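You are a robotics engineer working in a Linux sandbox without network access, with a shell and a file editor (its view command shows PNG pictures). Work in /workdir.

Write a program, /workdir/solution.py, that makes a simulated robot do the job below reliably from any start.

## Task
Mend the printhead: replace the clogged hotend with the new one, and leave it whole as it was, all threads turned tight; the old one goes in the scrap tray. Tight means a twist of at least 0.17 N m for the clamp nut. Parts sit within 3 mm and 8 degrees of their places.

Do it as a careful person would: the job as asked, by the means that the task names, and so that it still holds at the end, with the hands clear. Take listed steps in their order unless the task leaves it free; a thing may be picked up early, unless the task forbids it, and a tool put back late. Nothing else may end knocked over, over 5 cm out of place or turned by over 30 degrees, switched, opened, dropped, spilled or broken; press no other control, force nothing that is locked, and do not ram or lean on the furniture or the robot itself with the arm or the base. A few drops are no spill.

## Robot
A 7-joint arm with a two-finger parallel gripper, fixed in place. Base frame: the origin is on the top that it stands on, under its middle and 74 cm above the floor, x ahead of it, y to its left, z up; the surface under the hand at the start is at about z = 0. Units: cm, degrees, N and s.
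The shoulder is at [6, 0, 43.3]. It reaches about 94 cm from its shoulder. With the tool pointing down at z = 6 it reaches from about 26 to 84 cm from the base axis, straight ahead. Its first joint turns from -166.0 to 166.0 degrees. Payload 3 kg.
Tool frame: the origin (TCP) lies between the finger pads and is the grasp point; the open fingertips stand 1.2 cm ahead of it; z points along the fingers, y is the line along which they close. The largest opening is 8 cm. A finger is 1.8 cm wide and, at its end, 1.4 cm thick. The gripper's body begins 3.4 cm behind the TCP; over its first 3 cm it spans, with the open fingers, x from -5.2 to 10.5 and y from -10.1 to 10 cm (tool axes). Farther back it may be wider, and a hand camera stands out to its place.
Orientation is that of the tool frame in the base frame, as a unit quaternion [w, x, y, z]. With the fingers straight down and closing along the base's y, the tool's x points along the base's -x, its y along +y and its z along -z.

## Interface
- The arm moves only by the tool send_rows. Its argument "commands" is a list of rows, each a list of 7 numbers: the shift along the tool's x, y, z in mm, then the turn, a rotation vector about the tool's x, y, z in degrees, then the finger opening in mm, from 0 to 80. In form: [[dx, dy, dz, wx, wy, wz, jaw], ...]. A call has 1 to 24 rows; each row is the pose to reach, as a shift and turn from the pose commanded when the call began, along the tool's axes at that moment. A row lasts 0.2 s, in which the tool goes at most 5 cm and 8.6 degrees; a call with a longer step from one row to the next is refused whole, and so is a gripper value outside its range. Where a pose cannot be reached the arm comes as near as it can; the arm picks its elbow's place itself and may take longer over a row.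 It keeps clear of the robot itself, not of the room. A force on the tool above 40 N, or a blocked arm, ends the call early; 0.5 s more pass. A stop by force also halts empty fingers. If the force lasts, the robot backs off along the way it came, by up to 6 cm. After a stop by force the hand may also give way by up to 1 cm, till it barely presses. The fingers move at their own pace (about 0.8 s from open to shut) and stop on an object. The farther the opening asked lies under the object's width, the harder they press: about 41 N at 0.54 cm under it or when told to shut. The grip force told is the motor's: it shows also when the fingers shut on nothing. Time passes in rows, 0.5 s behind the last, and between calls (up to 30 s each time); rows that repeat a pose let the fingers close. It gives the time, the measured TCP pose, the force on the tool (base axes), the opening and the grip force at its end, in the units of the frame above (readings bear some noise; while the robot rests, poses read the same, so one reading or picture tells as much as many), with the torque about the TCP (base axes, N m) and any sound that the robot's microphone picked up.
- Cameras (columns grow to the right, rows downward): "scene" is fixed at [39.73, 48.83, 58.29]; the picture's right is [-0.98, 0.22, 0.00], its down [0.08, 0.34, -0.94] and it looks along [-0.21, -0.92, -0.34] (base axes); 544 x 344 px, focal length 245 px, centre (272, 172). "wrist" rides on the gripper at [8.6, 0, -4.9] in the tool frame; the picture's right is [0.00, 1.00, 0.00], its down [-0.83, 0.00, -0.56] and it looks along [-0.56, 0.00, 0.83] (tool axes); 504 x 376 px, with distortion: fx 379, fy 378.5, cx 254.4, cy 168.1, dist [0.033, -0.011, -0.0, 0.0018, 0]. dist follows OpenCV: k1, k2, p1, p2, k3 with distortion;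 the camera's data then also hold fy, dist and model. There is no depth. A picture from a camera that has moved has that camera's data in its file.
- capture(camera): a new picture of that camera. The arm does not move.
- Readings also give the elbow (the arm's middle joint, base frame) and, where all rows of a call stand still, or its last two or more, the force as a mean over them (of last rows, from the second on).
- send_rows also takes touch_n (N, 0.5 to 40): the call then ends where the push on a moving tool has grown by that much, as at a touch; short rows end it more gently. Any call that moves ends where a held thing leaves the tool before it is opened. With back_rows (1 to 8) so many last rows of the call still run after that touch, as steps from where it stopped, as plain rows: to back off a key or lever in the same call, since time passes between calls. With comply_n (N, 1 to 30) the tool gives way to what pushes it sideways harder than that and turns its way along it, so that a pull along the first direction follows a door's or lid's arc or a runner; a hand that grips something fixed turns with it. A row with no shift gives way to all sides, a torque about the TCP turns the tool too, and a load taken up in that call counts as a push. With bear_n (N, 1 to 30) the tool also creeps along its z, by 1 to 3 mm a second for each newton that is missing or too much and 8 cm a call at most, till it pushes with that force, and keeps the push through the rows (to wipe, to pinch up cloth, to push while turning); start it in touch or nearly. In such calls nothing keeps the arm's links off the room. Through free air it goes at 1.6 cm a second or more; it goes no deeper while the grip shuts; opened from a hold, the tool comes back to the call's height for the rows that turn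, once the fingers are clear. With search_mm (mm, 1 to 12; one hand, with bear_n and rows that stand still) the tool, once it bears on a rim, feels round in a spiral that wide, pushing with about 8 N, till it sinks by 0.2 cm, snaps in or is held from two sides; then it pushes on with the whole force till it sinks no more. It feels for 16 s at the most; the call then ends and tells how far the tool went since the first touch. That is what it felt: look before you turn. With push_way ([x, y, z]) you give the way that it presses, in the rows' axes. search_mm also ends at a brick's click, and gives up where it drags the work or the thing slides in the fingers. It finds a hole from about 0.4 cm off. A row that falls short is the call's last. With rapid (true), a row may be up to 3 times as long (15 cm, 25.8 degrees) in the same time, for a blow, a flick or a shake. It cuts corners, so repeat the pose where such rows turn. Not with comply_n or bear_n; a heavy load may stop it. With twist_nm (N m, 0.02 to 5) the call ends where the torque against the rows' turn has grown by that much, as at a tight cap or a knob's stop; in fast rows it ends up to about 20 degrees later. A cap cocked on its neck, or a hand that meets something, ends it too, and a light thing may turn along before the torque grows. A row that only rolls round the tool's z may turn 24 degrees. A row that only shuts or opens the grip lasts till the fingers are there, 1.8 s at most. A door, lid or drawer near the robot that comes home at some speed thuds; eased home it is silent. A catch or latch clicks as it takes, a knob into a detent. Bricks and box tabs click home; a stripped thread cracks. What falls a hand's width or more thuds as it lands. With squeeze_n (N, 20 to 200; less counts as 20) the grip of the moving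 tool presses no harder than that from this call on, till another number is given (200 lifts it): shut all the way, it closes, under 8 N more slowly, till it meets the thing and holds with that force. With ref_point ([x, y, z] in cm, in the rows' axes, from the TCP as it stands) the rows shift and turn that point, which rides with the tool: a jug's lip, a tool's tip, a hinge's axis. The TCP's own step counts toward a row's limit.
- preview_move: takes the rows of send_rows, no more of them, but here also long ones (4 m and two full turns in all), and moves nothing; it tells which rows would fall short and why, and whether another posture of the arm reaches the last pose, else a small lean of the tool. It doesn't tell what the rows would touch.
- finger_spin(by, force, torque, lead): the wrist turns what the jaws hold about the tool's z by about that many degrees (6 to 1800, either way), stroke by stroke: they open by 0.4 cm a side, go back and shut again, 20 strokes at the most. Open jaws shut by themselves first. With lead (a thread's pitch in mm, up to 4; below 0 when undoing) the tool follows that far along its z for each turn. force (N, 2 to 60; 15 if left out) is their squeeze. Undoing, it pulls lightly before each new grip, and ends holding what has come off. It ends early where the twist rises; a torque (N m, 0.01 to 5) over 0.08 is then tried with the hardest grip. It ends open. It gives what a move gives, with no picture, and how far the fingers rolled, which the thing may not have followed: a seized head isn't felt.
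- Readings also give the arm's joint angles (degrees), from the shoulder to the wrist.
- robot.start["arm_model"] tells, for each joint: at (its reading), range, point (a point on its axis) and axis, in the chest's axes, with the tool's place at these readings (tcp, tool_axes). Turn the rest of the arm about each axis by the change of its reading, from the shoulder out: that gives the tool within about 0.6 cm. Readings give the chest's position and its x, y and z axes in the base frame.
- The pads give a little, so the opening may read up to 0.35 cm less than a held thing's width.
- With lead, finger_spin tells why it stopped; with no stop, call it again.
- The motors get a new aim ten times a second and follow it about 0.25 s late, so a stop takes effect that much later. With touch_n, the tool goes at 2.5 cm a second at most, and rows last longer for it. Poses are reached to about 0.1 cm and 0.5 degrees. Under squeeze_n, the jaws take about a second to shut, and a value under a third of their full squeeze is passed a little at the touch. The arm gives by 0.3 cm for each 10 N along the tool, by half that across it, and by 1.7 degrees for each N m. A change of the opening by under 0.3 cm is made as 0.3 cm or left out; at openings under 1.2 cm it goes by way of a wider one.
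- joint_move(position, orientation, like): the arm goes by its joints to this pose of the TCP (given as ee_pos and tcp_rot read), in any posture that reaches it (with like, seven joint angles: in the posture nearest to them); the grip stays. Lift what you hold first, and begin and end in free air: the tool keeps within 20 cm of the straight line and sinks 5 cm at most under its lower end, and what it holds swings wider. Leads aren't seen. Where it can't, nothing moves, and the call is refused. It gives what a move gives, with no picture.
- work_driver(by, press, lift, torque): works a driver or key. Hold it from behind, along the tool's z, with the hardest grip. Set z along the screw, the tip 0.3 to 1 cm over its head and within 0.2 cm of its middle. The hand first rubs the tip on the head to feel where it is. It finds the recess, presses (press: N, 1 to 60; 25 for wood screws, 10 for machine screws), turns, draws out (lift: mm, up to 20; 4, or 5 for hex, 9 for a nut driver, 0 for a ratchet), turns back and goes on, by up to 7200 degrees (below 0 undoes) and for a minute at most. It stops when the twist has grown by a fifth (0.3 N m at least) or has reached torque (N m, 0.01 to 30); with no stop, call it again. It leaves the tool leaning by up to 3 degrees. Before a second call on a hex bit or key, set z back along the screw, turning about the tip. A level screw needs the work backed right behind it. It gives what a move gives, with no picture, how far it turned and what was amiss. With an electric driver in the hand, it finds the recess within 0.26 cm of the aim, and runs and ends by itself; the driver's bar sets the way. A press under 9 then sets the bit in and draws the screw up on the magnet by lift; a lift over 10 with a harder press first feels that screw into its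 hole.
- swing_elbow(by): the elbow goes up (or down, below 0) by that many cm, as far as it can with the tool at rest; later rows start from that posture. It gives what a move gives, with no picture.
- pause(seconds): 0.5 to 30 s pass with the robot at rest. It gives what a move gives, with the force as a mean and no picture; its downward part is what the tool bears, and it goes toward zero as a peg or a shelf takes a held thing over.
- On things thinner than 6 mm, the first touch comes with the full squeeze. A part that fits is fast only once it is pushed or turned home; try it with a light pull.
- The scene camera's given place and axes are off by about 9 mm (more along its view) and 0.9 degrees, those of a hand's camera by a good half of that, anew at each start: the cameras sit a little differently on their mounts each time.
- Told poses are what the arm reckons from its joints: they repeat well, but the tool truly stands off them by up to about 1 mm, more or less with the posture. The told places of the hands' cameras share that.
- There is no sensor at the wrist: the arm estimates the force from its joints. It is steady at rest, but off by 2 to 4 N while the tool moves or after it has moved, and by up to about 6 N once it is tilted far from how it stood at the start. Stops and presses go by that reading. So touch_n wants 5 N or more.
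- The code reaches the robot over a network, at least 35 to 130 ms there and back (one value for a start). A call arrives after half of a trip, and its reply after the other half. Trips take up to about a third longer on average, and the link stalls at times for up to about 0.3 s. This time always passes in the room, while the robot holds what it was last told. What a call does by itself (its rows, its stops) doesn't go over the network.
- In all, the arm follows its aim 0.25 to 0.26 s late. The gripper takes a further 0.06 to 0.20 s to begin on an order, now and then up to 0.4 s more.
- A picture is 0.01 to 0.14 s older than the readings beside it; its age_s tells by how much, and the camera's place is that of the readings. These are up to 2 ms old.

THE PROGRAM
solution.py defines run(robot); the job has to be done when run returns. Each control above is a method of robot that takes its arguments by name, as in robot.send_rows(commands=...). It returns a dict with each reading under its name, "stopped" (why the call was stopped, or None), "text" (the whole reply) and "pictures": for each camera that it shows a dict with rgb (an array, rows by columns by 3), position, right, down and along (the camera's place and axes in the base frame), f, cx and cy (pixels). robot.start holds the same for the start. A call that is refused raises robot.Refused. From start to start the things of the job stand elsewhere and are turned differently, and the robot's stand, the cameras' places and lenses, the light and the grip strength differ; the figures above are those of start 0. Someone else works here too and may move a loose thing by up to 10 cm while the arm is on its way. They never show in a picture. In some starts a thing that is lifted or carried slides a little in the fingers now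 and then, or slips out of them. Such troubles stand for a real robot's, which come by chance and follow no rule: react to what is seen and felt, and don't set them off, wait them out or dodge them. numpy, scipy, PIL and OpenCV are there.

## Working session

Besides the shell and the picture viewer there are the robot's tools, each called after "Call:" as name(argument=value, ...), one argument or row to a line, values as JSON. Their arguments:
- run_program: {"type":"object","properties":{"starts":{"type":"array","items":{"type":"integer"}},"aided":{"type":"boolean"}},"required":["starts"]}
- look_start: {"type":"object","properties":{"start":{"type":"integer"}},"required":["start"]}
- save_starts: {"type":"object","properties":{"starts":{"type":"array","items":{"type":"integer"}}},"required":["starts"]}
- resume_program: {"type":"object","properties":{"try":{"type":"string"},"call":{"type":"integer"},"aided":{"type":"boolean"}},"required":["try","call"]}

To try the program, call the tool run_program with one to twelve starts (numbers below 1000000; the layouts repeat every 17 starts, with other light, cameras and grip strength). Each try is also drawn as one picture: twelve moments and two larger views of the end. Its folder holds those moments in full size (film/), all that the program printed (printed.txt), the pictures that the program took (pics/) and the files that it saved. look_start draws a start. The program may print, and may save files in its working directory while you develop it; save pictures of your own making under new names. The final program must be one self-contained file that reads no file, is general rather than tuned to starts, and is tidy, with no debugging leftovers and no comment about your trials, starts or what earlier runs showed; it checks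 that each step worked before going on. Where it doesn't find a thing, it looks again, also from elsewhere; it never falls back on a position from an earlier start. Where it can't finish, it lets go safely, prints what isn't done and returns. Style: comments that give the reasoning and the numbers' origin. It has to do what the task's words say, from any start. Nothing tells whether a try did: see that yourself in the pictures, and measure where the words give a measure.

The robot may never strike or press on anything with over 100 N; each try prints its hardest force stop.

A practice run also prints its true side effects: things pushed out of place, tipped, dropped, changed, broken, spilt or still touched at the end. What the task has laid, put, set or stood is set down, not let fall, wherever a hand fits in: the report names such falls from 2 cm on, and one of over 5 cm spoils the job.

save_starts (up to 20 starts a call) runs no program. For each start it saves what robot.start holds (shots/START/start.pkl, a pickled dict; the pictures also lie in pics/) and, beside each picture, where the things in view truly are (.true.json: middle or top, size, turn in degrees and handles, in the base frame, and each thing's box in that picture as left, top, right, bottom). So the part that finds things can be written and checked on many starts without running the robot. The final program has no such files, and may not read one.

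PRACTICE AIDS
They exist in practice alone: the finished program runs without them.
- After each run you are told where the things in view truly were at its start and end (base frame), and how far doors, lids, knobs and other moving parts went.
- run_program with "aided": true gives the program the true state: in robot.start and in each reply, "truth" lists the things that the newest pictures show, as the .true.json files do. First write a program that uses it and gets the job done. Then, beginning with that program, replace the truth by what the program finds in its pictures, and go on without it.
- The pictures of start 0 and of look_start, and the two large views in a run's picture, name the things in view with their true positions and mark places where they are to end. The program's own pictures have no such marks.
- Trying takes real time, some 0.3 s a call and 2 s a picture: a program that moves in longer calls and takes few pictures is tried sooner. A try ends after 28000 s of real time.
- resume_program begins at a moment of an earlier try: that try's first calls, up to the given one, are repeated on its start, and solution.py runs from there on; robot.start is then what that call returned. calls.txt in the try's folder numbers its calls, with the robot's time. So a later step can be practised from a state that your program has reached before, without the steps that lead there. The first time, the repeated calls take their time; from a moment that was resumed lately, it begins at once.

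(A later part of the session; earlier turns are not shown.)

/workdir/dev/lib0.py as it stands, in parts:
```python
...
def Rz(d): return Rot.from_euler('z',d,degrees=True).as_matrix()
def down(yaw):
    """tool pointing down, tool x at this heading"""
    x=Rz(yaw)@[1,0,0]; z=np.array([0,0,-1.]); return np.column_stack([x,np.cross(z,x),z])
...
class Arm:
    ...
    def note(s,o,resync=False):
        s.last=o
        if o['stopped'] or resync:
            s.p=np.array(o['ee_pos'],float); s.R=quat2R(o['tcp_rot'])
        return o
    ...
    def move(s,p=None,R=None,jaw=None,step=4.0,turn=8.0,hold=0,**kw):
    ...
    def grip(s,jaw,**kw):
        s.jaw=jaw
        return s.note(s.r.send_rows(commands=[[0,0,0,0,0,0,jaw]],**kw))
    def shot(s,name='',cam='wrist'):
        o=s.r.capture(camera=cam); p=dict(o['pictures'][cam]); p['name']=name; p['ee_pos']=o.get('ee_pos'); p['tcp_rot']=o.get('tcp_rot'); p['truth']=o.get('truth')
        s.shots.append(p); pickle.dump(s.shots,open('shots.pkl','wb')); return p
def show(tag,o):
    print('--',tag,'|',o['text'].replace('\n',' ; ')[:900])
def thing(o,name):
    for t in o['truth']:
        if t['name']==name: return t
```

```bash
cd /workdir; ls -R runs/003_start9 | head -70; head -c 2500 runs/003_start9/printed.txt; cat runs/003_start9/calls.txt | head -8; cat > dev/mont.py <<'EOF'
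import sys,pickle,numpy as np,cv2
def mont(ims,out,cols=3,scale=1.0):
    ims=[cv2.resize(i,None,fx=scale,fy=scale,interpolation=cv2.INTER_CUBIC) if scale!=1 else i for i in ims]
    h=max(i.shape[0] for i in ims); w=max(i.shape[1] for i in ims); rows=(len(ims)+cols-1)//cols
    M=np.zeros((rows*h,cols*w,3),np.uint8)
    for k,i in enumerate(ims): M[k//cols*h:k//cols*h+i.shape[0],k%cols*w:k%cols*w+i.shape[1]]=i
    cv2.imwrite(out,M[...,::-1])
if __name__=='__main__':
    S=pickle.load(open(sys.argv[1]+'/shots.pkl','rb'))
    idx=[int(x) for x in sys.argv[2].split(',')] if len(sys.argv)>2 and sys.argv[2]!='all' else range(len(S))
    cols=int(sys.argv[3]) if len(sys.argv)>3 else 3; sc=float(sys.argv[4]) if len(sys.argv)>4 else 1
    ims=[]
    for i in idx:
        im=S[i]['rgb'].copy(); cv2.putText(im,f"{i} {S[i].get('name','')}",(4,14),0,0.45,(255,255,0),1); ims.append(im)
    mont(ims,'/workdir/pics/m.png',cols,sc)
EOF
python3 dev/mont.py runs/003_start9
```

```text
runs/003_start9:
calls.txt
film
film.png
pics
printed.txt
shots.pkl
solution.py

runs/003_start9/film:
00_0s.png
01_0s.png
02_6s.png
03_6s.png
04_6s.png
05_12s.png
06_12s.png
07_18s.png
08_18s.png
09_18s.png
10_18s.png
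11_18s.png

runs/003_start9/pics:
000_scene.json
000_scene.png
000_wrist.json
000_wrist.png
002_wrist.json
002_wrist.png
004_wrist.json
004_wrist.png
006_wrist.json
006_wrist.png
010_wrist.json
010_wrist.png
012_wrist.json
012_wrist.png
014_wrist.json
014_wrist.png
017_wrist.json
017_wrist.png
019_wrist.json
019_wrist.png
021_wrist.json
021_wrist.png
[{'name': 'new hotend', 'centre': [35.0, -9.3, 1.1], 'size': [2.2, 2.2, 6.7], 'yaw': -163.0, 'tilt': 90, 'foot_top_z': [0.0, 2.2]}, {'name': 'fan cover', 'centre': [47.4, 9.2, 5.1], 'size': [9.2, 5.6, 5.8], 'yaw': -135.0, 'tilt': 0, 'foot_top_z': [2.2, 8.0]}, {'name': 'clogged hotend', 'centre': [46.2, 10.4, 3.3], 'size': [2.2, 2.2, 6.7], 'yaw': -135.0, 'tilt': 90, 'foot_top_z': [2.2, 4.4]}, {'name': 'scrap tray', 'top': [69.3, 28.3, 0.4], 'size': [11.6, 10.6], 'yaw': -135.0}, {'name': 'printhead leaflet', 'centre': [58.7, -12.8, 13.3], 'size': [42.0, 19.3, 26.5], 'yaw': -130.0, 'tilt': 0, 'foot_top_z': [0.0, 26.5]}]
-- a | t: 1.8 ; ee_pos: [43.83, 12.71, 31.98] ; tcp_rot: [0.0, 0.384, 0.923, 0.001] ; contact_force: [1.7, 0.0, -0.6] ; moment: [0.29, 0.13, -0.12] ; opening: 8.0 ; finger_force: 0.1 ; joint angles: [6.5, -15.9, 12.6, 154.0, 5.3, 41.7, 59.8] ; elbow: [4.9, 1.68, 75.91] ; joints allow a turn about the tool's z of: [60.0, -280.0] ; chest position: [0.01, -0.0, 43.31] ; chest axes: [[1.0, 0.0, 0.0], [0.0, 1.0, 0.0], [0.0, 0.0, 1.0]]
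dict_keys(['stopped', 'text', 't', 'ee_pos', 'tcp_rot', 'contact_force', 'moment', 'opening', 'finger_force', 'joint angles', 'elbow', "joints allow a turn about the tool's z of", 'chest position', 'chest axes', 'truth', 'pictures']) dict_keys([])
-- a | t: 3.2 ; ee_pos: [45.32, 11.35, 19.94] ; tcp_rot: [-0.002, 0.382, 0.924, 0.001] ; contact_force: [-1.0, -0.1, -0.5] ; moment: [0.25, -0.06, -0.01] ; opening: 8.0 ; finger_force: 0.0 ; joint angles: [3.8, 5.7, 11.6, 154.5, -2.8, 20.1, 62.9] ; elbow: [17.1, 2.38, 73.88] ; joints allow a turn about the tool's z of: [60.0, -310.0] ; chest position: [0.01, -0.0, 43.31] ; chest axes: [[1.0, 0.0, 0.0], [0.0, 1.0, 0.0], [0.0, 0.0, 1.0]]
-- a | t: 4.3 ; ee_pos: [45.31, 11.3, 12.98] ; tcp_rot: [-0.002, 0.382, 0.924, 0.001] ; contact_force: [1.3, -0.3, -0.2] ; moment: [0.22, 0.05, -0.02] ; opening: 8.0 ; finger_force: 0.1 ; joint angles: [7.8, 19.4, 5.7, 151.9, -11.1, 9.0, 69.0] ; elbow: [23.99, 3.3, 70.39] ; joints allow a turn about the tool's z of: [110.0, -320.0] ; chest position: [0.01, -0.0, 43.31] ; chest axes: [[1.0, 0.0, 0.0], [0.0, 1.0, 0.0], [0.0, 0.0, 1.0]]
-- l | t: 7.9 ; ee_pos: [55.67, 5.32, 23.29] ; tcp_rot: [0.123, 0.339, 0.932, -0.045] ; contact_force: [0.5, -0.5, -0.4] ; moment: [0.26, 0.01, 0.03] ; opening: 8.0 ; finger_force: 0.1 ; joint angles: [-3.8, 10.2, 8.8, 142.2, -36.2, 20.7, 77.9] ; elbow: [19.7, 0.41, 73.01] ; joints allow a turn about the tool's z 1 1.8 s send_rows
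2 1.8 s capture
3 3.2 s send_rows
4 3.3 s capture
5 4.3 s send_rows
6 4.3 s capture
7 6.1 s send_rows
8 7.9 s send_rows
```

View /workdir/pics/m.png

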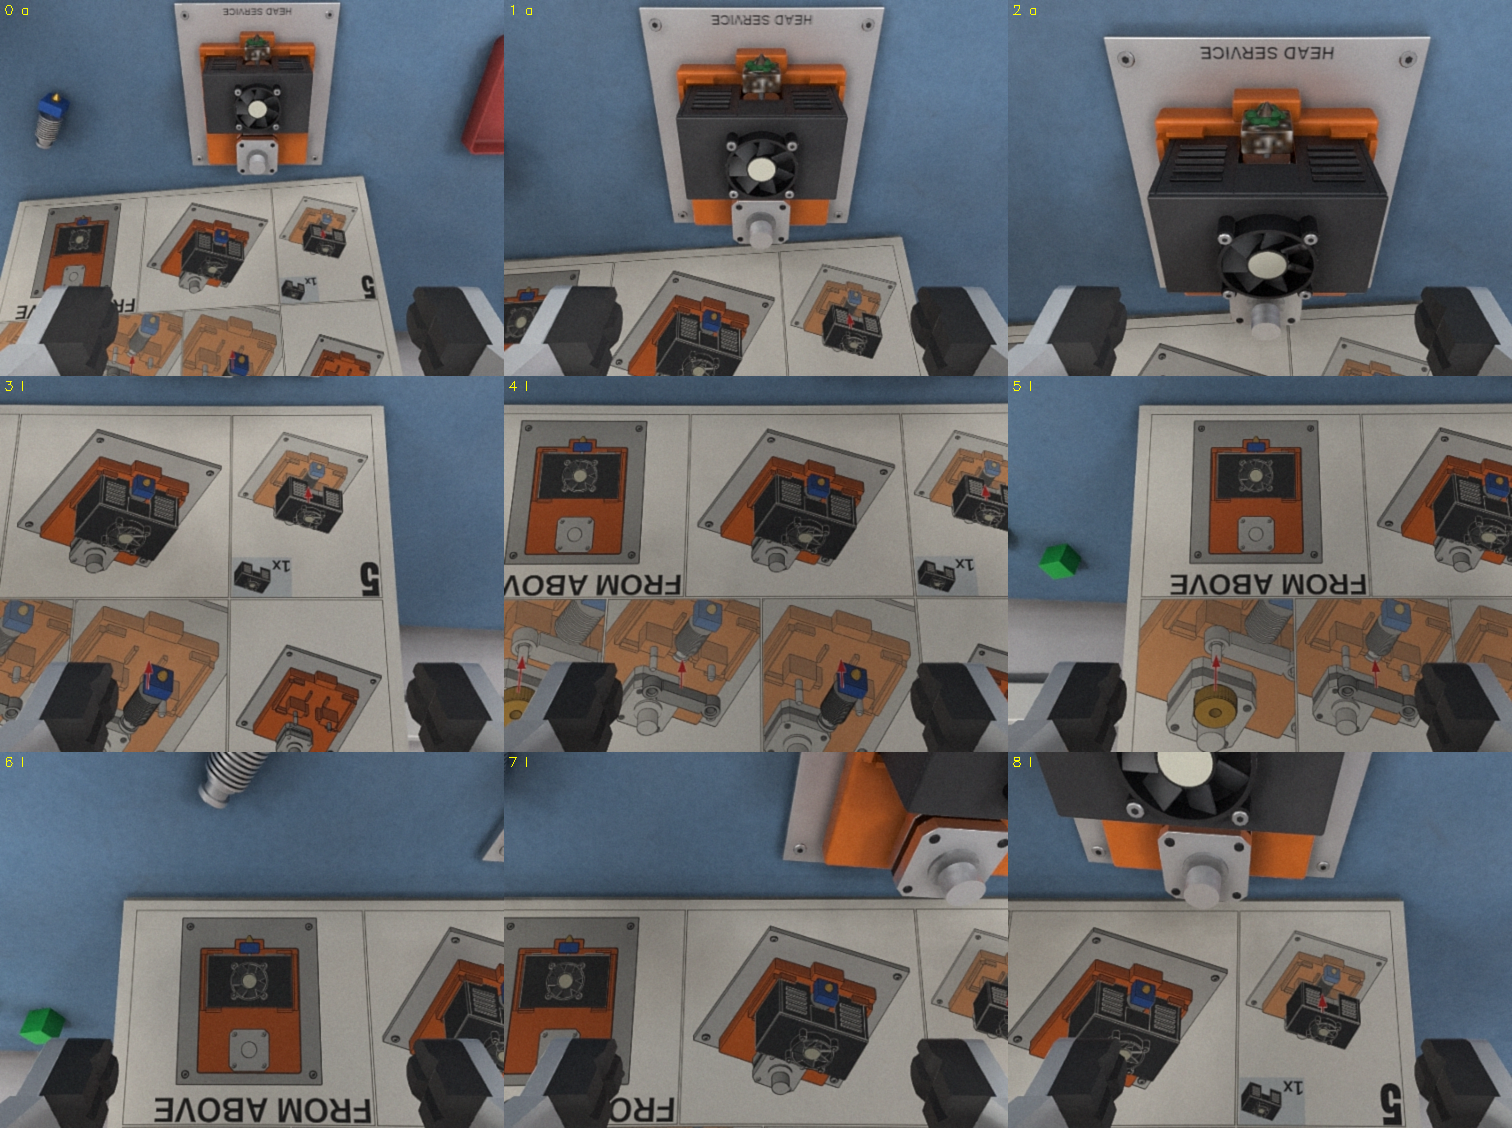

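```bash
cd /workdir/dev; cat > e2.py <<'EOF'
def run(robot):
    a=Arm(robot)
    C=np.array([47.4,9.2,0]); Y=-135; H=Rz(Y)
    L=np.array([58.7,-12.8,13.3]); HL=Rz(-130)
    a.move(C+H@[0,-10,32],down(Y-90))
    Rl=HL@down(-90)@Rot.from_euler('y',-25,degrees=True).as_matrix()
    for x in (-11,0,11):
        o=a.move(L+HL@[x,-6,15],Rl); a.shot('l')
    a.move(C+H@[0,-5,28],down(Y))
    a.move(C+H@[0,0,20]); a.shot('x')
    a.move(C+H@[0,0,12]); a.shot('x')
    o=a.move(C+H@[0,0,5.6],touch_n=8,hold=2); show('down',o); a.shot('x')
    o=a.grip(0,squeeze_n=40); show('grip',o); a.shot('g')
    for z in (5.7,5.8,6.0,6.3,6.8,7.5,9,12):
        o=a.move(C+H@[0,0,z],step=0.3,hold=2); show('up',o)
    a.shot('up')
    o=a.move(C+H@[0,0,16]); 
    o=a.move(C+H@[0,-19,16]); a.shot('c')
    o=a.move(C+H@[0,-19,4.4])
    o=a.move(C+H@[0,-19,2.5],touch_n=6,step=0.2); show('set',o)
    o=a.grip(80)
    a.move(C+H@[0,-19,16]); a.shot('c')
    a.move(C+H@[0,0,16]); a.shot('in')
    a.move(C+H@[-4,0,10]); a.shot('in')
    a.move(C+H@[0,3,13],down(Y-90)); a.shot('in')
    a.move(C+H@[0,3,9],down(Y-90)); a.shot('in')
    a.move(C+H@[0,7,12],down(Y-90)); a.shot('in')
    a.move(C+H@[0,-3,14],down(Y))
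    a.move(C+H@[0,-4,10],down(Y+90)); a.shot('in')
    print(a.last['truth'])
EOF
cat lib0.py e2.py > ../solution.py; sed -i "s/o\['text'\].replace('\\\\n',' ; ')\[:900\]/' ; '.join(l for l in o['text'].split('\\\\n') if not l.startswith(('chest','elbow','joints allow')))[:900]/" lib0.py; grep -n "chest" lib0.py;  cat lib0.py e2.py > ../solution.py
```

```text
50:    print('--',tag,'|',' ; '.join(l for l in o['text'].split('\n') if not l.startswith(('chest','elbow','joints allow')))[:900])
```

Call:
run_program(
  starts=[9],
  aided=true,
)

```text
start 9: the program ran to its end; ended at 54 s after 46 calls; force stops 0; side effects: none; picture: runs/004_start9/film.png
truly, at the start (base frame, cm): new hotend middle [35.0, -9.3, 1.1], turned -163.0 degrees; fan cover middle [47.4, 9.2, 5.1], turned -135.0 degrees; clogged hotend middle [46.2, 10.4, 3.3], turned -135.0 degrees; scrap tray top [69.3, 28.3, 0.4], turned -135.0 degrees; printhead leaflet middle [58.7, -12.8, 13.3], turned -130.0 degrees
truly, at the end (base frame, cm): new hotend middle [35.0, -9.3, 1.1], turned -163.0 degrees; clamp bar middle [48.1, 8.5, 4.6], turned -135.0 degrees; clamp nut middle [46.2, 6.7, 5.8], turned -135.0 degrees; fan cover middle [34.0, 22.5, 2.9], turned -135.0 degrees; clogged hotend middle [46.2, 10.4, 3.3], turned -135.0 degrees; scrap tray top [69.3, 28.3, 0.4], turned -135.0 degrees; printhead leaflet middle [58.7, -12.8, 13.3], turned -130.0 degrees; scrap tray middle [69.3, 28.3, 1.3], turned -135.0 degrees
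 tcp_rot: [0.001, -0.381, 0.925, 0.0] ; contact_force: [0.5, -1.5, -1.1] ; mean force: [0.75, -1.9, -1.24] ; moment: [0.32, 0.0, -0.1] ; opening: 5.6 ; finger_force: 34.1 ; joint angles: [16.8, 32.5, -1.1, 145.1, 15.2, 2.4, -44.1]
-- up | t: 24.8 ; ee_pos: [47.42, 9.25, 7.53] ; tcp_rot: [0.001, -0.381, 0.925, 0.0] ; contact_force: [0.4, -0.1, -1.5] ; mean force: [0.25, 0.3, -1.53] ; moment: [0.18, -0.06, -0.09] ; opening: 5.6 ; finger_force: 33.6 ; joint angles: [18.5, 31.2, -2.1, 145.4, 18.4, 3.4, -46.5]
-- up | t: 26.8 ; ee_pos: [47.43, 9.19, 9.0] ; tcp_rot: [0.001, -0.381, 0.925, -0.001] ; contact_force: [-0.3, 2.1, -1.3] ; mean force: [-0.32, 1.98, -1.17] ; moment: [-0.06, -0.05, -0.13] ; opening: 5.6 ; finger_force: 33.9 ; joint angles: [19.6, 28.4, -3.4, 146.5, 17.9, 5.2, -46.0]
-- up | t: 29.8 ; ee_pos: [47.41, 9.18, 12.0] ; tcp_rot: [0.001, -0.381, 0.925, -0.001] ; contact_force: [-1.2, -0.9, -2.0] ; mean force: [-1.04, -0.94, -2.03] ; moment: [0.35, -0.13, 0.03] ; opening: 5.6 ; finger_force: 34.2 ; joint angles: [22.5, 22.6, -6.6, 148.6, 16.1, 9.1, -44.3]
-- set | t: 36.3 ; ee_pos: [34.03, 22.59, 3.45] ; tcp_rot: [0.002, -0.381, 0.925, 0.001] ; contact_force: [-0.9, -2.1, -1.2] ; moment: [0.39, -0.11, -0.08] ; opening: 5.6 ; finger_force: 33.9 ; joint angles: [37.8, 37.6, 3.5, 152.4, 12.0, -10.4, -16.1] ; stopped in row 7: the force on the tool changed by as much as was asked; the commanded pose now lies on the row's line, as far along as the tool got
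[{'name': 'new hotend', 'centre': [35.0, -9.3, 1.1], 'size': [2.2, 2.2, 6.7], 'yaw': -163.0, 'tilt': 90, 'foot_top_z': [0.0, 2.2]}, {'name': 'clamp bar', 'centre': [48.1, 8.5, 4.6], 'size': [6.7, 1.5, 1.0], 'yaw': -135.0, 'tilt': 0, 'foot_top_z': [4.1, 5.1]}, {'name': 'clamp nut', 'centre': [46.2, 6.7, 5.8], 'size': [2.5, 2.5, 1.4], 'yaw': -135.0, 'tilt': 0, 'foot_top_z': [5.1, 6.5]}, {'name': 'fan cover', 'centre': [34.0, 22.5, 2.9], 'size': [9.2, 5.6, 5.8], 'yaw': -135.0, 'tilt': 0, 'foot_top_z': [0.0, 5.8]}, {'name': 'clogged hotend', 'centre': [46.2, 10.4, 3.3], 'size': [2.2, 2.2, 6.7], 'yaw': -135.0, 'tilt': 90, 'foot_top_z': [2.2, 4.4]}, {'name': 'scrap tray', 'top': [69.3, 28.3, 0.4], 'size': [11.6, 10.6], 'yaw': -135.0}, {'name': 'printhead leaflet', 'centre': [58.7, -12.8, 13.3], 'size': [42.0, 19.3, 26.5], 'yaw': -130.0, 'tilt': 0, 'foot_top_z': [0.0, 26.5]}, {'name': 'scrap tray', 'centre': [69.3, 28.3, 1.3], 'size': [13.0, 12.0, 2.5], 'yaw': -135.0, 'tilt': 0, 'foot_top_z': [0.0, 2.5]}]
```

```bash
cd /workdir; cut -c1-260 runs/004_start9/printed.txt | head -12; python3 dev/mont.py runs/004_start9 0,1,2,3,4,5,6,7,8,9; cp pics/m.png pics/m1.png;  python3 dev/mont.py runs/004_start9 10,11,12,13,14,15 2 1.6
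```

```text
-- down | t: 15.1 ; ee_pos: [47.42, 9.22, 5.65] ; tcp_rot: [0.001, -0.381, 0.925, -0.001] ; contact_force: [1.0, 0.9, -1.8] ; mean force: [1.13, 0.9, -1.98] ; moment: [0.12, 0.04, 0.01] ; opening: 8.0 ; finger_force: 0.1 ; joint angles: [16.2, 34.8, -0.5, 144.
-- grip | t: 16.9 ; ee_pos: [47.4, 9.23, 5.64] ; tcp_rot: [0.001, -0.381, 0.925, -0.001] ; contact_force: [0.8, 0.5, -1.5] ; mean force: [0.88, 0.67, -1.51] ; moment: [0.14, 0.03, 0.02] ; opening: 5.6 ; finger_force: 33.7 ; joint angles: [16.2, 34.8, -0.5, 144
-- up | t: 18.3 ; ee_pos: [47.4, 9.23, 5.65] ; tcp_rot: [0.001, -0.381, 0.925, -0.001] ; contact_force: [1.4, 0.6, -4.5] ; mean force: [1.64, 0.58, -4.48] ; moment: [0.13, 0.02, 0.03] ; opening: 5.6 ; finger_force: 33.7 ; joint angles: [16.2, 34.8, -0.5, 144.1
-- up | t: 19.5 ; ee_pos: [47.4, 9.23, 5.65] ; tcp_rot: [0.001, -0.381, 0.925, 0.0] ; contact_force: [1.8, 0.6, -7.9] ; mean force: [2.0, 0.6, -7.6] ; moment: [0.13, 0.02, 0.02] ; opening: 5.6 ; finger_force: 33.5 ; joint angles: [16.2, 34.8, -0.5, 144.1, 15.3
-- up | t: 20.7 ; ee_pos: [47.41, 9.23, 5.65] ; tcp_rot: [0.001, -0.381, 0.925, 0.0] ; contact_force: [2.7, 0.8, -14.3] ; mean force: [3.11, 0.78, -13.68] ; moment: [0.13, 0.0, 0.03] ; opening: 5.6 ; finger_force: 34.4 ; joint angles: [16.2, 34.7, -0.5, 144.1,
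-- up | t: 21.9 ; ee_pos: [47.4, 9.22, 6.35] ; tcp_rot: [0.001, -0.381, 0.925, -0.001] ; contact_force: [2.4, -0.5, -1.2] ; mean force: [1.84, -0.55, -0.87] ; moment: [0.26, 0.17, -0.01] ; opening: 5.6 ; finger_force: 34.2 ; joint angles: [16.5, 33.4, -0.8, 14
-- up | t: 23.2 ; ee_pos: [47.38, 9.21, 6.84] ; tcp_rot: [0.001, -0.381, 0.925, 0.0] ; contact_force: [0.5, -1.5, -1.1] ; mean force: [0.75, -1.9, -1.24] ; moment: [0.32, 0.0, -0.1] ; opening: 5.6 ; finger_force: 34.1 ; joint angles: [16.8, 32.5, -1.1, 145.1, 
-- up | t: 24.8 ; ee_pos: [47.42, 9.25, 7.53] ; tcp_rot: [0.001, -0.381, 0.925, 0.0] ; contact_force: [0.4, -0.1, -1.5] ; mean force: [0.25, 0.3, -1.53] ; moment: [0.18, -0.06, -0.09] ; opening: 5.6 ; finger_force: 33.6 ; joint angles: [18.5, 31.2, -2.1, 145.4
-- up | t: 26.8 ; ee_pos: [47.43, 9.19, 9.0] ; tcp_rot: [0.001, -0.381, 0.925, -0.001] ; contact_force: [-0.3, 2.1, -1.3] ; mean force: [-0.32, 1.98, -1.17] ; moment: [-0.06, -0.05, -0.13] ; opening: 5.6 ; finger_force: 33.9 ; joint angles: [19.6, 28.4, -3.4, 
-- up | t: 29.8 ; ee_pos: [47.41, 9.18, 12.0] ; tcp_rot: [0.001, -0.381, 0.925, -0.001] ; contact_force: [-1.2, -0.9, -2.0] ; mean force: [-1.04, -0.94, -2.03] ; moment: [0.35, -0.13, 0.03] ; opening: 5.6 ; finger_force: 34.2 ; joint angles: [22.5, 22.6, -6.6,
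-- set | t: 36.3 ; ee_pos: [34.03, 22.59, 3.45] ; tcp_rot: [0.002, -0.381, 0.925, 0.001] ; contact_force: [-0.9, -2.1, -1.2] ; moment: [0.39, -0.11, -0.08] ; opening: 5.6 ; finger_force: 33.9 ; joint angles: [37.8, 37.6, 3.5, 152.4, 12.0, -10.4, -16.1] ; stopp
[{'name': 'new hotend', 'centre': [35.0, -9.3, 1.1], 'size': [2.2, 2.2, 6.7], 'yaw': -163.0, 'tilt': 90, 'foot_top_z': [0.0, 2.2]}, {'name': 'clamp bar', 'centre': [48.1, 8.5, 4.6], 'size': [6.7, 1.5, 1.0], 'yaw': -135.0, 'tilt': 0, 'foot_top_z': [4.1, 5.1]}, 
```

View /workdir/pics/m1.png

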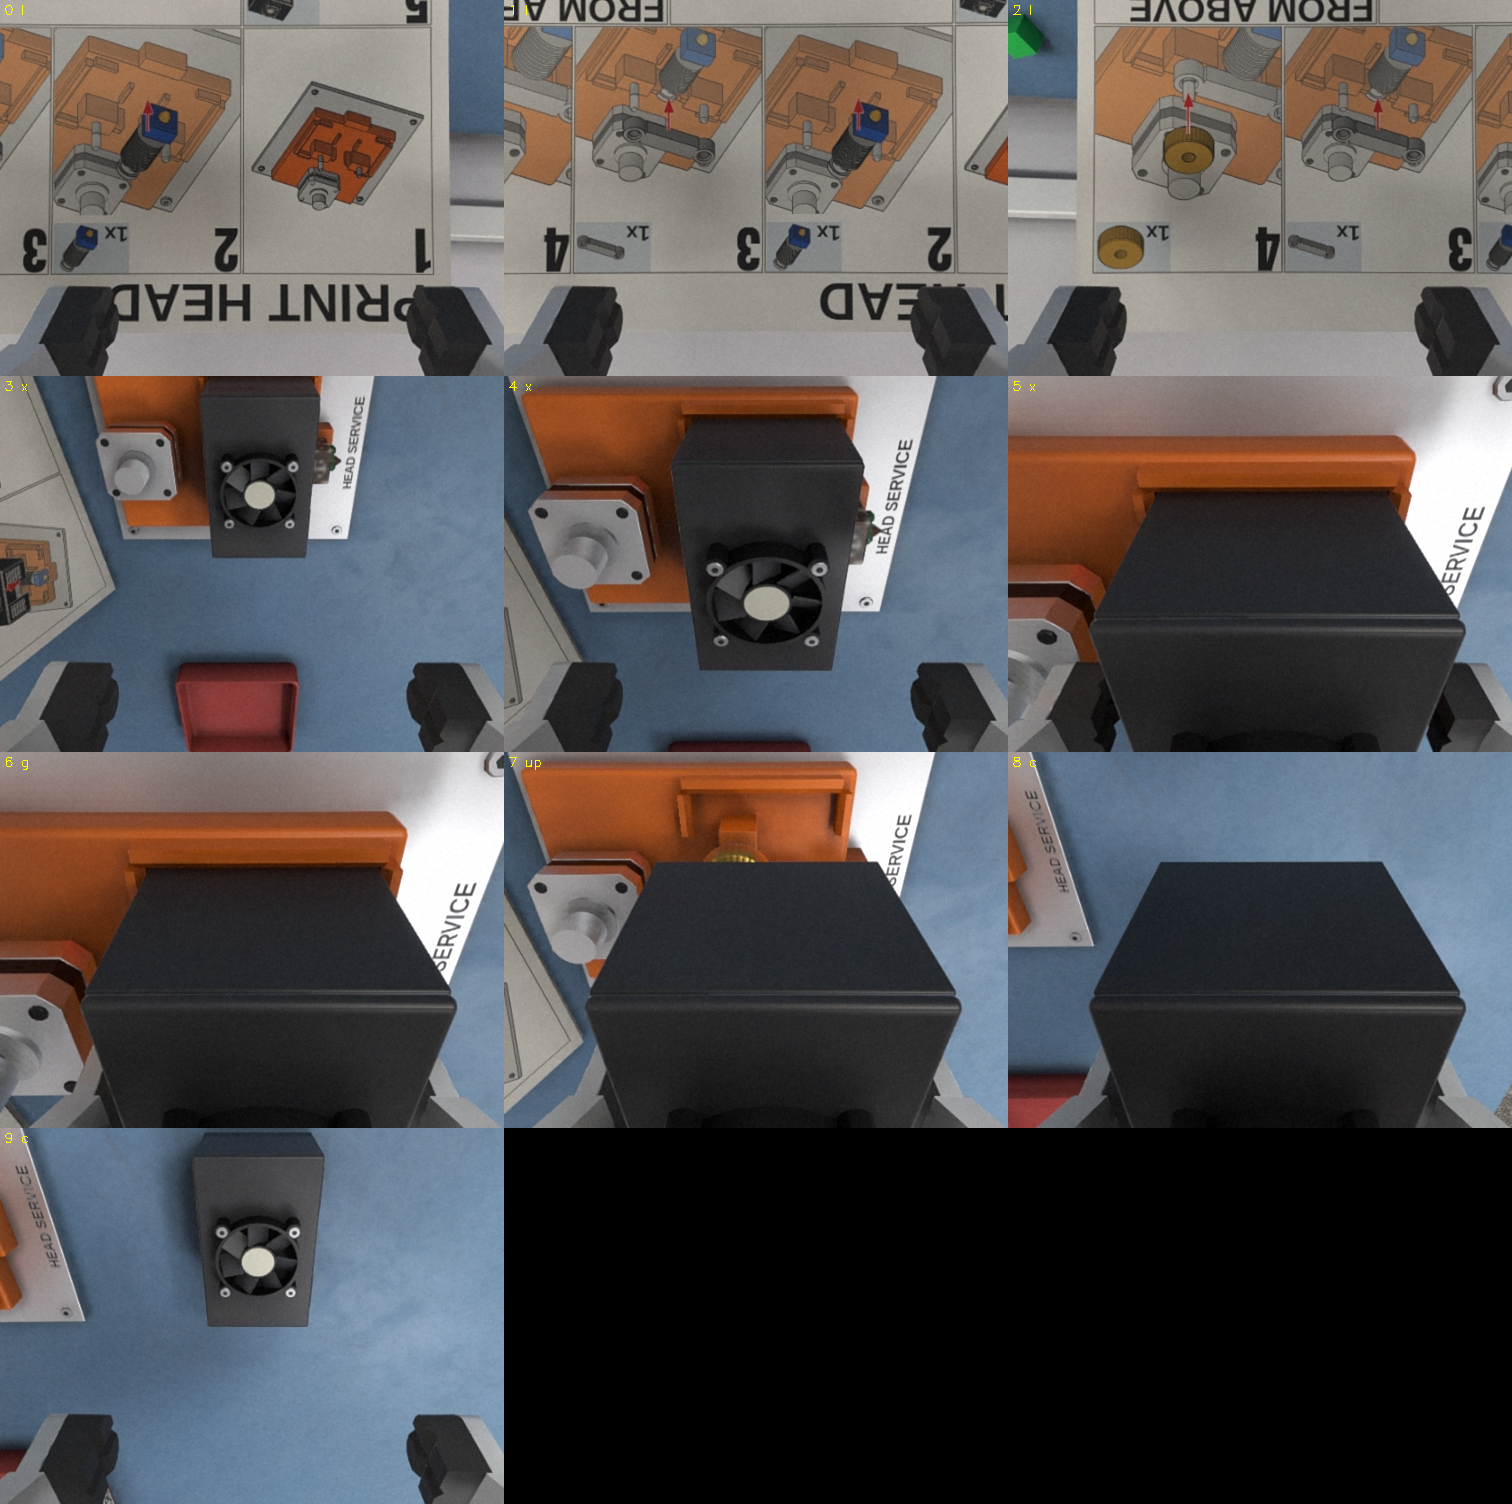

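View /workdir/pics/m.png

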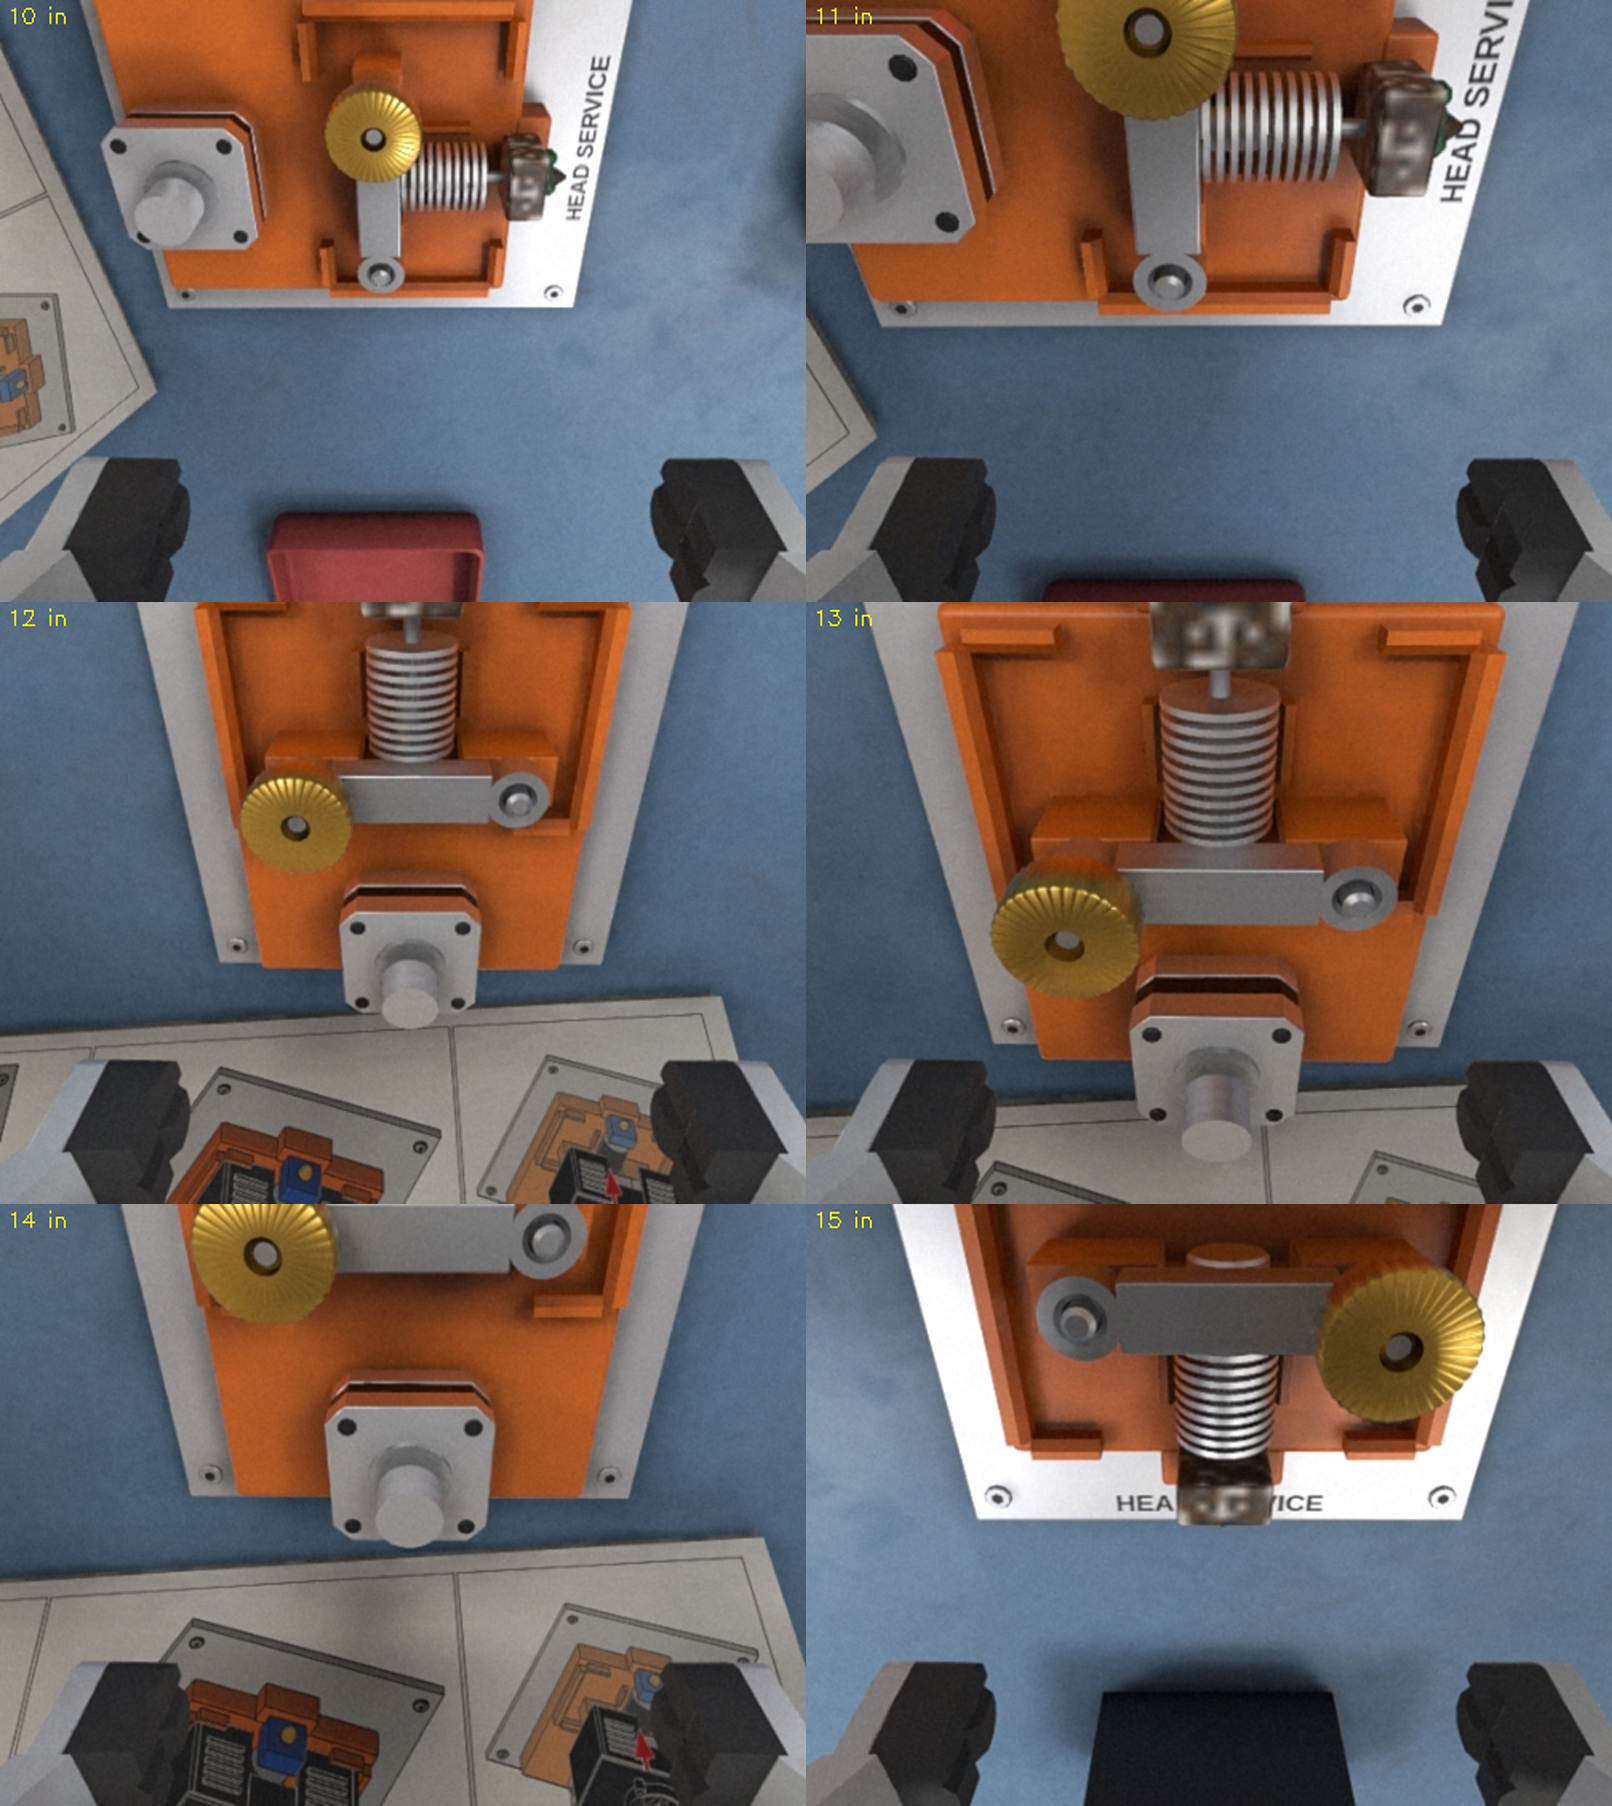

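```bash
cd /workdir/dev; cat > e3.py <<'EOF'
def run(robot):
    a=Arm(robot)
    t=thing(robot.start,'fan cover')
    C=np.array([*t['centre'][:2],0]); Y=t['yaw']; H=Rz(Y)
    def P(x,y,z): return C+H@[x,y,z]
    def tour(tag,zs=(18,12)):
        for z in zs:
            for yaw in ((-90,-45,0,45,90,130) if z==zs[0] else (130,90,45,0,-45,-90)):
                R=down(Y+yaw); d=(z+4.9-3)*0.42
                p=P(0,1,z)+R@[d-8.6,0,0]
                a.move(p,R,hold=2); a.shot(f'{tag} {z} {yaw}')
    a.move(P(0,-5,30),down(Y))
    tour('cover',(20,13))
    a.move(P(0,0,13),down(Y))
    o=a.move(P(0,0,5.6),hold=1)
    o=a.grip(0,squeeze_n=60); show('grip',o)
    o=a.move(P(0,0,7.5),step=0.3); show('up',o)
    o=a.move(P(0,0,12))
    o=a.move(P(-16,-15,12)); o=a.move(P(-16,-15,4.0))
    o=a.move(P(-16,-15,2.5),touch_n=6,step=0.2); show('set',o)
    a.grip(80); a.move(P(-16,-15,14))
    tour('open',(18,11))
    a.move(P(2.6,1,11),down(Y),jaw=40); a.shot('nut')
    o=a.move(P(2.6,1,6.5),touch_n=6,hold=2); show('nutdown',o); a.shot('nut')
    o=a.note(robot.finger_spin(by=-1800,force=30,lead=-0.8),True); show('spin',o); a.jaw=o['opening']*10
    p=a.shot('spun'); print(thing(p,'clamp nut'))
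EOF
cat lib0.py e3.py > ../solution.py
```

```text
(no output)
```

Call:
run_program(
  starts=[0],
  aided=true,
)

```text
start 0: the program ran to its end; ended at 146 s after 65 calls; force stops 1, the hardest at 41 N; side effects: none; picture: runs/005_start0/film.png
truly, at the start (base frame, cm): new hotend middle [42.4, -30.0, 1.1], turned -142.0 degrees; fan cover middle [55.0, -32.0, 5.1], turned 180.0 degrees; clogged hotend middle [55.0, -30.4, 3.3], turned 180.0 degrees; scrap tray top [84.0, -34.0, 0.4], turned 180.0 degrees; test cube middle [9.0, -63.0, 1.3], turned -115.0 degrees; test cube middle [15.0, -66.0, 1.3], turned -160.0 degrees
truly, at the end (base frame, cm): new hotend middle [42.4, -30.0, 1.1], turned -142.0 degrees; clamp bar middle [55.0, -33.0, 4.6], turned 180.0 degrees; clamp nut middle [52.4, -33.0, 6.1], turned 8.0 degrees; fan cover middle [71.2, -17.1, 2.9], turned 180.0 degrees; clogged hotend middle [55.0, -30.4, 3.3], turned 180.0 degrees; scrap tray top [84.0, -34.0, 0.4], turned 180.0 degrees; printhead leaflet middle [61.9, -54.9, 13.3], turned -173.0 degrees; scrap tray middle [84.0, -34.0, 1.3], turned 180.0 degrees
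-- grip | t: 36.6 ; ee_pos: [54.92, -31.98, 5.67] ; tcp_rot: [-0.003, 0.001, 1.0, -0.001] ; contact_force: [1.8, -1.8, -0.9] ; mean force: [2.01, -1.45, -0.75] ; moment: [0.09, 0.21, 0.14] ; opening: 5.59 ; finger_force: 40.9 ; joint angles: [-44.6, 46.7, 9.8, 112.8, -19.6, 22.4, -19.5] ; stops so far: 1, the hardest at 41 N
-- up | t: 38.6 ; ee_pos: [55.0, -31.99, 7.48] ; tcp_rot: [-0.003, 0.001, 1.0, -0.001] ; contact_force: [1.8, -0.4, -2.3] ; moment: [0.14, 0.24, 0.13] ; opening: 5.59 ; finger_force: 41.1 ; joint angles: [-45.1, 44.1, 10.5, 113.9, -19.0, 23.8, -19.9] ; heard: pop ; stops so far: 1, the hardest at 41 N
-- set | t: 44.4 ; ee_pos: [71.09, -17.01, 3.49] ; tcp_rot: [-0.003, 0.001, 1.0, -0.001] ; contact_force: [0.8, -0.2, -1.7] ; moment: [0.25, -0.01, 0.11] ; opening: 5.61 ; finger_force: 40.9 ; joint angles: [-25.5, 60.0, 11.7, 88.7, -18.8, 33.5, -3.6] ; stops so far: 1, the hardest at 41 N ; stopped in row 6: the force on the tool changed by as much as was asked; the commanded pose now lies on the row's line, as far along as the tool got
-- nutdown | t: 79.2 ; ee_pos: [52.35, -33.04, 6.47] ; tcp_rot: [0.0, -0.001, 1.0, 0.005] ; contact_force: [0.4, 0.6, -0.5] ; mean force: [0.42, 0.6, -0.4] ; moment: [0.18, 0.14, 0.19] ; opening: 3.99 ; finger_force: 0.0 ; joint angles: [-42.8, 43.6, 6.1, 117.1, -11.2, 20.2, -28.0] ; stops so far: 1, the hardest at 41 N
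-- spin | t: 145.8 ; ee_pos: [52.4, -33.01, 6.76] ; tcp_rot: [0.001, 0.996, 0.09, -0.002] ; contact_force: [0.9, -0.2, 0.3] ; mean force: [0.78, -0.15, 0.26] ; moment: [0.19, 0.08, 0.17] ; opening: 3.82 ; finger_force: 0.0 ; joint angles: [-71.0, 51.1, 32.2, 113.5, -53.2, 31.6, -190.9] ; stops so far: 1, the hardest at 41 N ; fingers rolled: -910.0 ; strokes: 6
{'name': 'clamp nut', 'centre': [52.4, -33.0, 6.1], 'size': [2.5, 2.5, 1.4], 'yaw': 8.0, 'tilt': 0, 'foot_top_z': [5.4, 6.8]}
```

```bash
cd /workdir; head -30 runs/005_start0/calls.txt | tr '\n' ';'; python3 - <<'EOF'
import pickle
for p in pickle.load(open('runs/005_start0/shots.pkl','rb')): print(p['name'],p['ee_pos'],p['tcp_rot'],p['age_s'])
EOF
python3 dev/mont.py runs/005_start0 0,1,2,3,4,5,6,7,8,9,10,11 4 0.8
```

```text
1 3.3 s send_rows;2 7.4 s send_rows;3 7.4 s capture;4 9.6 s send_rows;5 9.6 s capture;6 11.8 s send_rows;7 11.8 s capture;8 13.9 s send_rows;9 14.0 s capture;10 16.1 s send_rows;11 16.2 s capture;12 18.1 s send_rows;13 18.3 s capture;14 19.6 s send_rows;15 19.7 s capture;16 21.8 s send_rows;17 21.9 s capture;18 24.0 s send_rows;19 24.1 s capture;20 26.2 s send_rows;21 26.3 s capture;22 28.4 s send_rows;23 28.5 s capture;24 30.6 s send_rows;25 30.7 s capture;26 33.6 s send_rows;27 35.0 s send_rows;28 36.6 s send_rows;29 38.6 s send_rows;30 39.7 s send_rows;cover 20 -90 None None 0.02
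cover 20 -45 None None 0.019
cover 20 0 None None 0.041
cover 20 45 None None 0.019
cover 20 90 None None 0.041
cover 20 130 None None 0.037
cover 13 130 None None 0.026
cover 13 90 None None 0.048
cover 13 45 None None 0.023
cover 13 0 None None 0.022
cover 13 -45 None None 0.02
cover 13 -90 None None 0.019
open 18 -90 None None 0.047
open 18 -45 None None 0.046
open 18 0 None None 0.044
open 18 45 None None 0.033
open 18 90 None None 0.042
open 18 130 None None 0.03
open 11 130 None None 0.029
open 11 90 None None 0.038
open 11 45 None None 0.037
open 11 0 None None 0.035
open 11 -45 None None 0.034
open 11 -90 None None 0.023
nut None None 0.044
nut None None 0.019
spun None None 0.048
```

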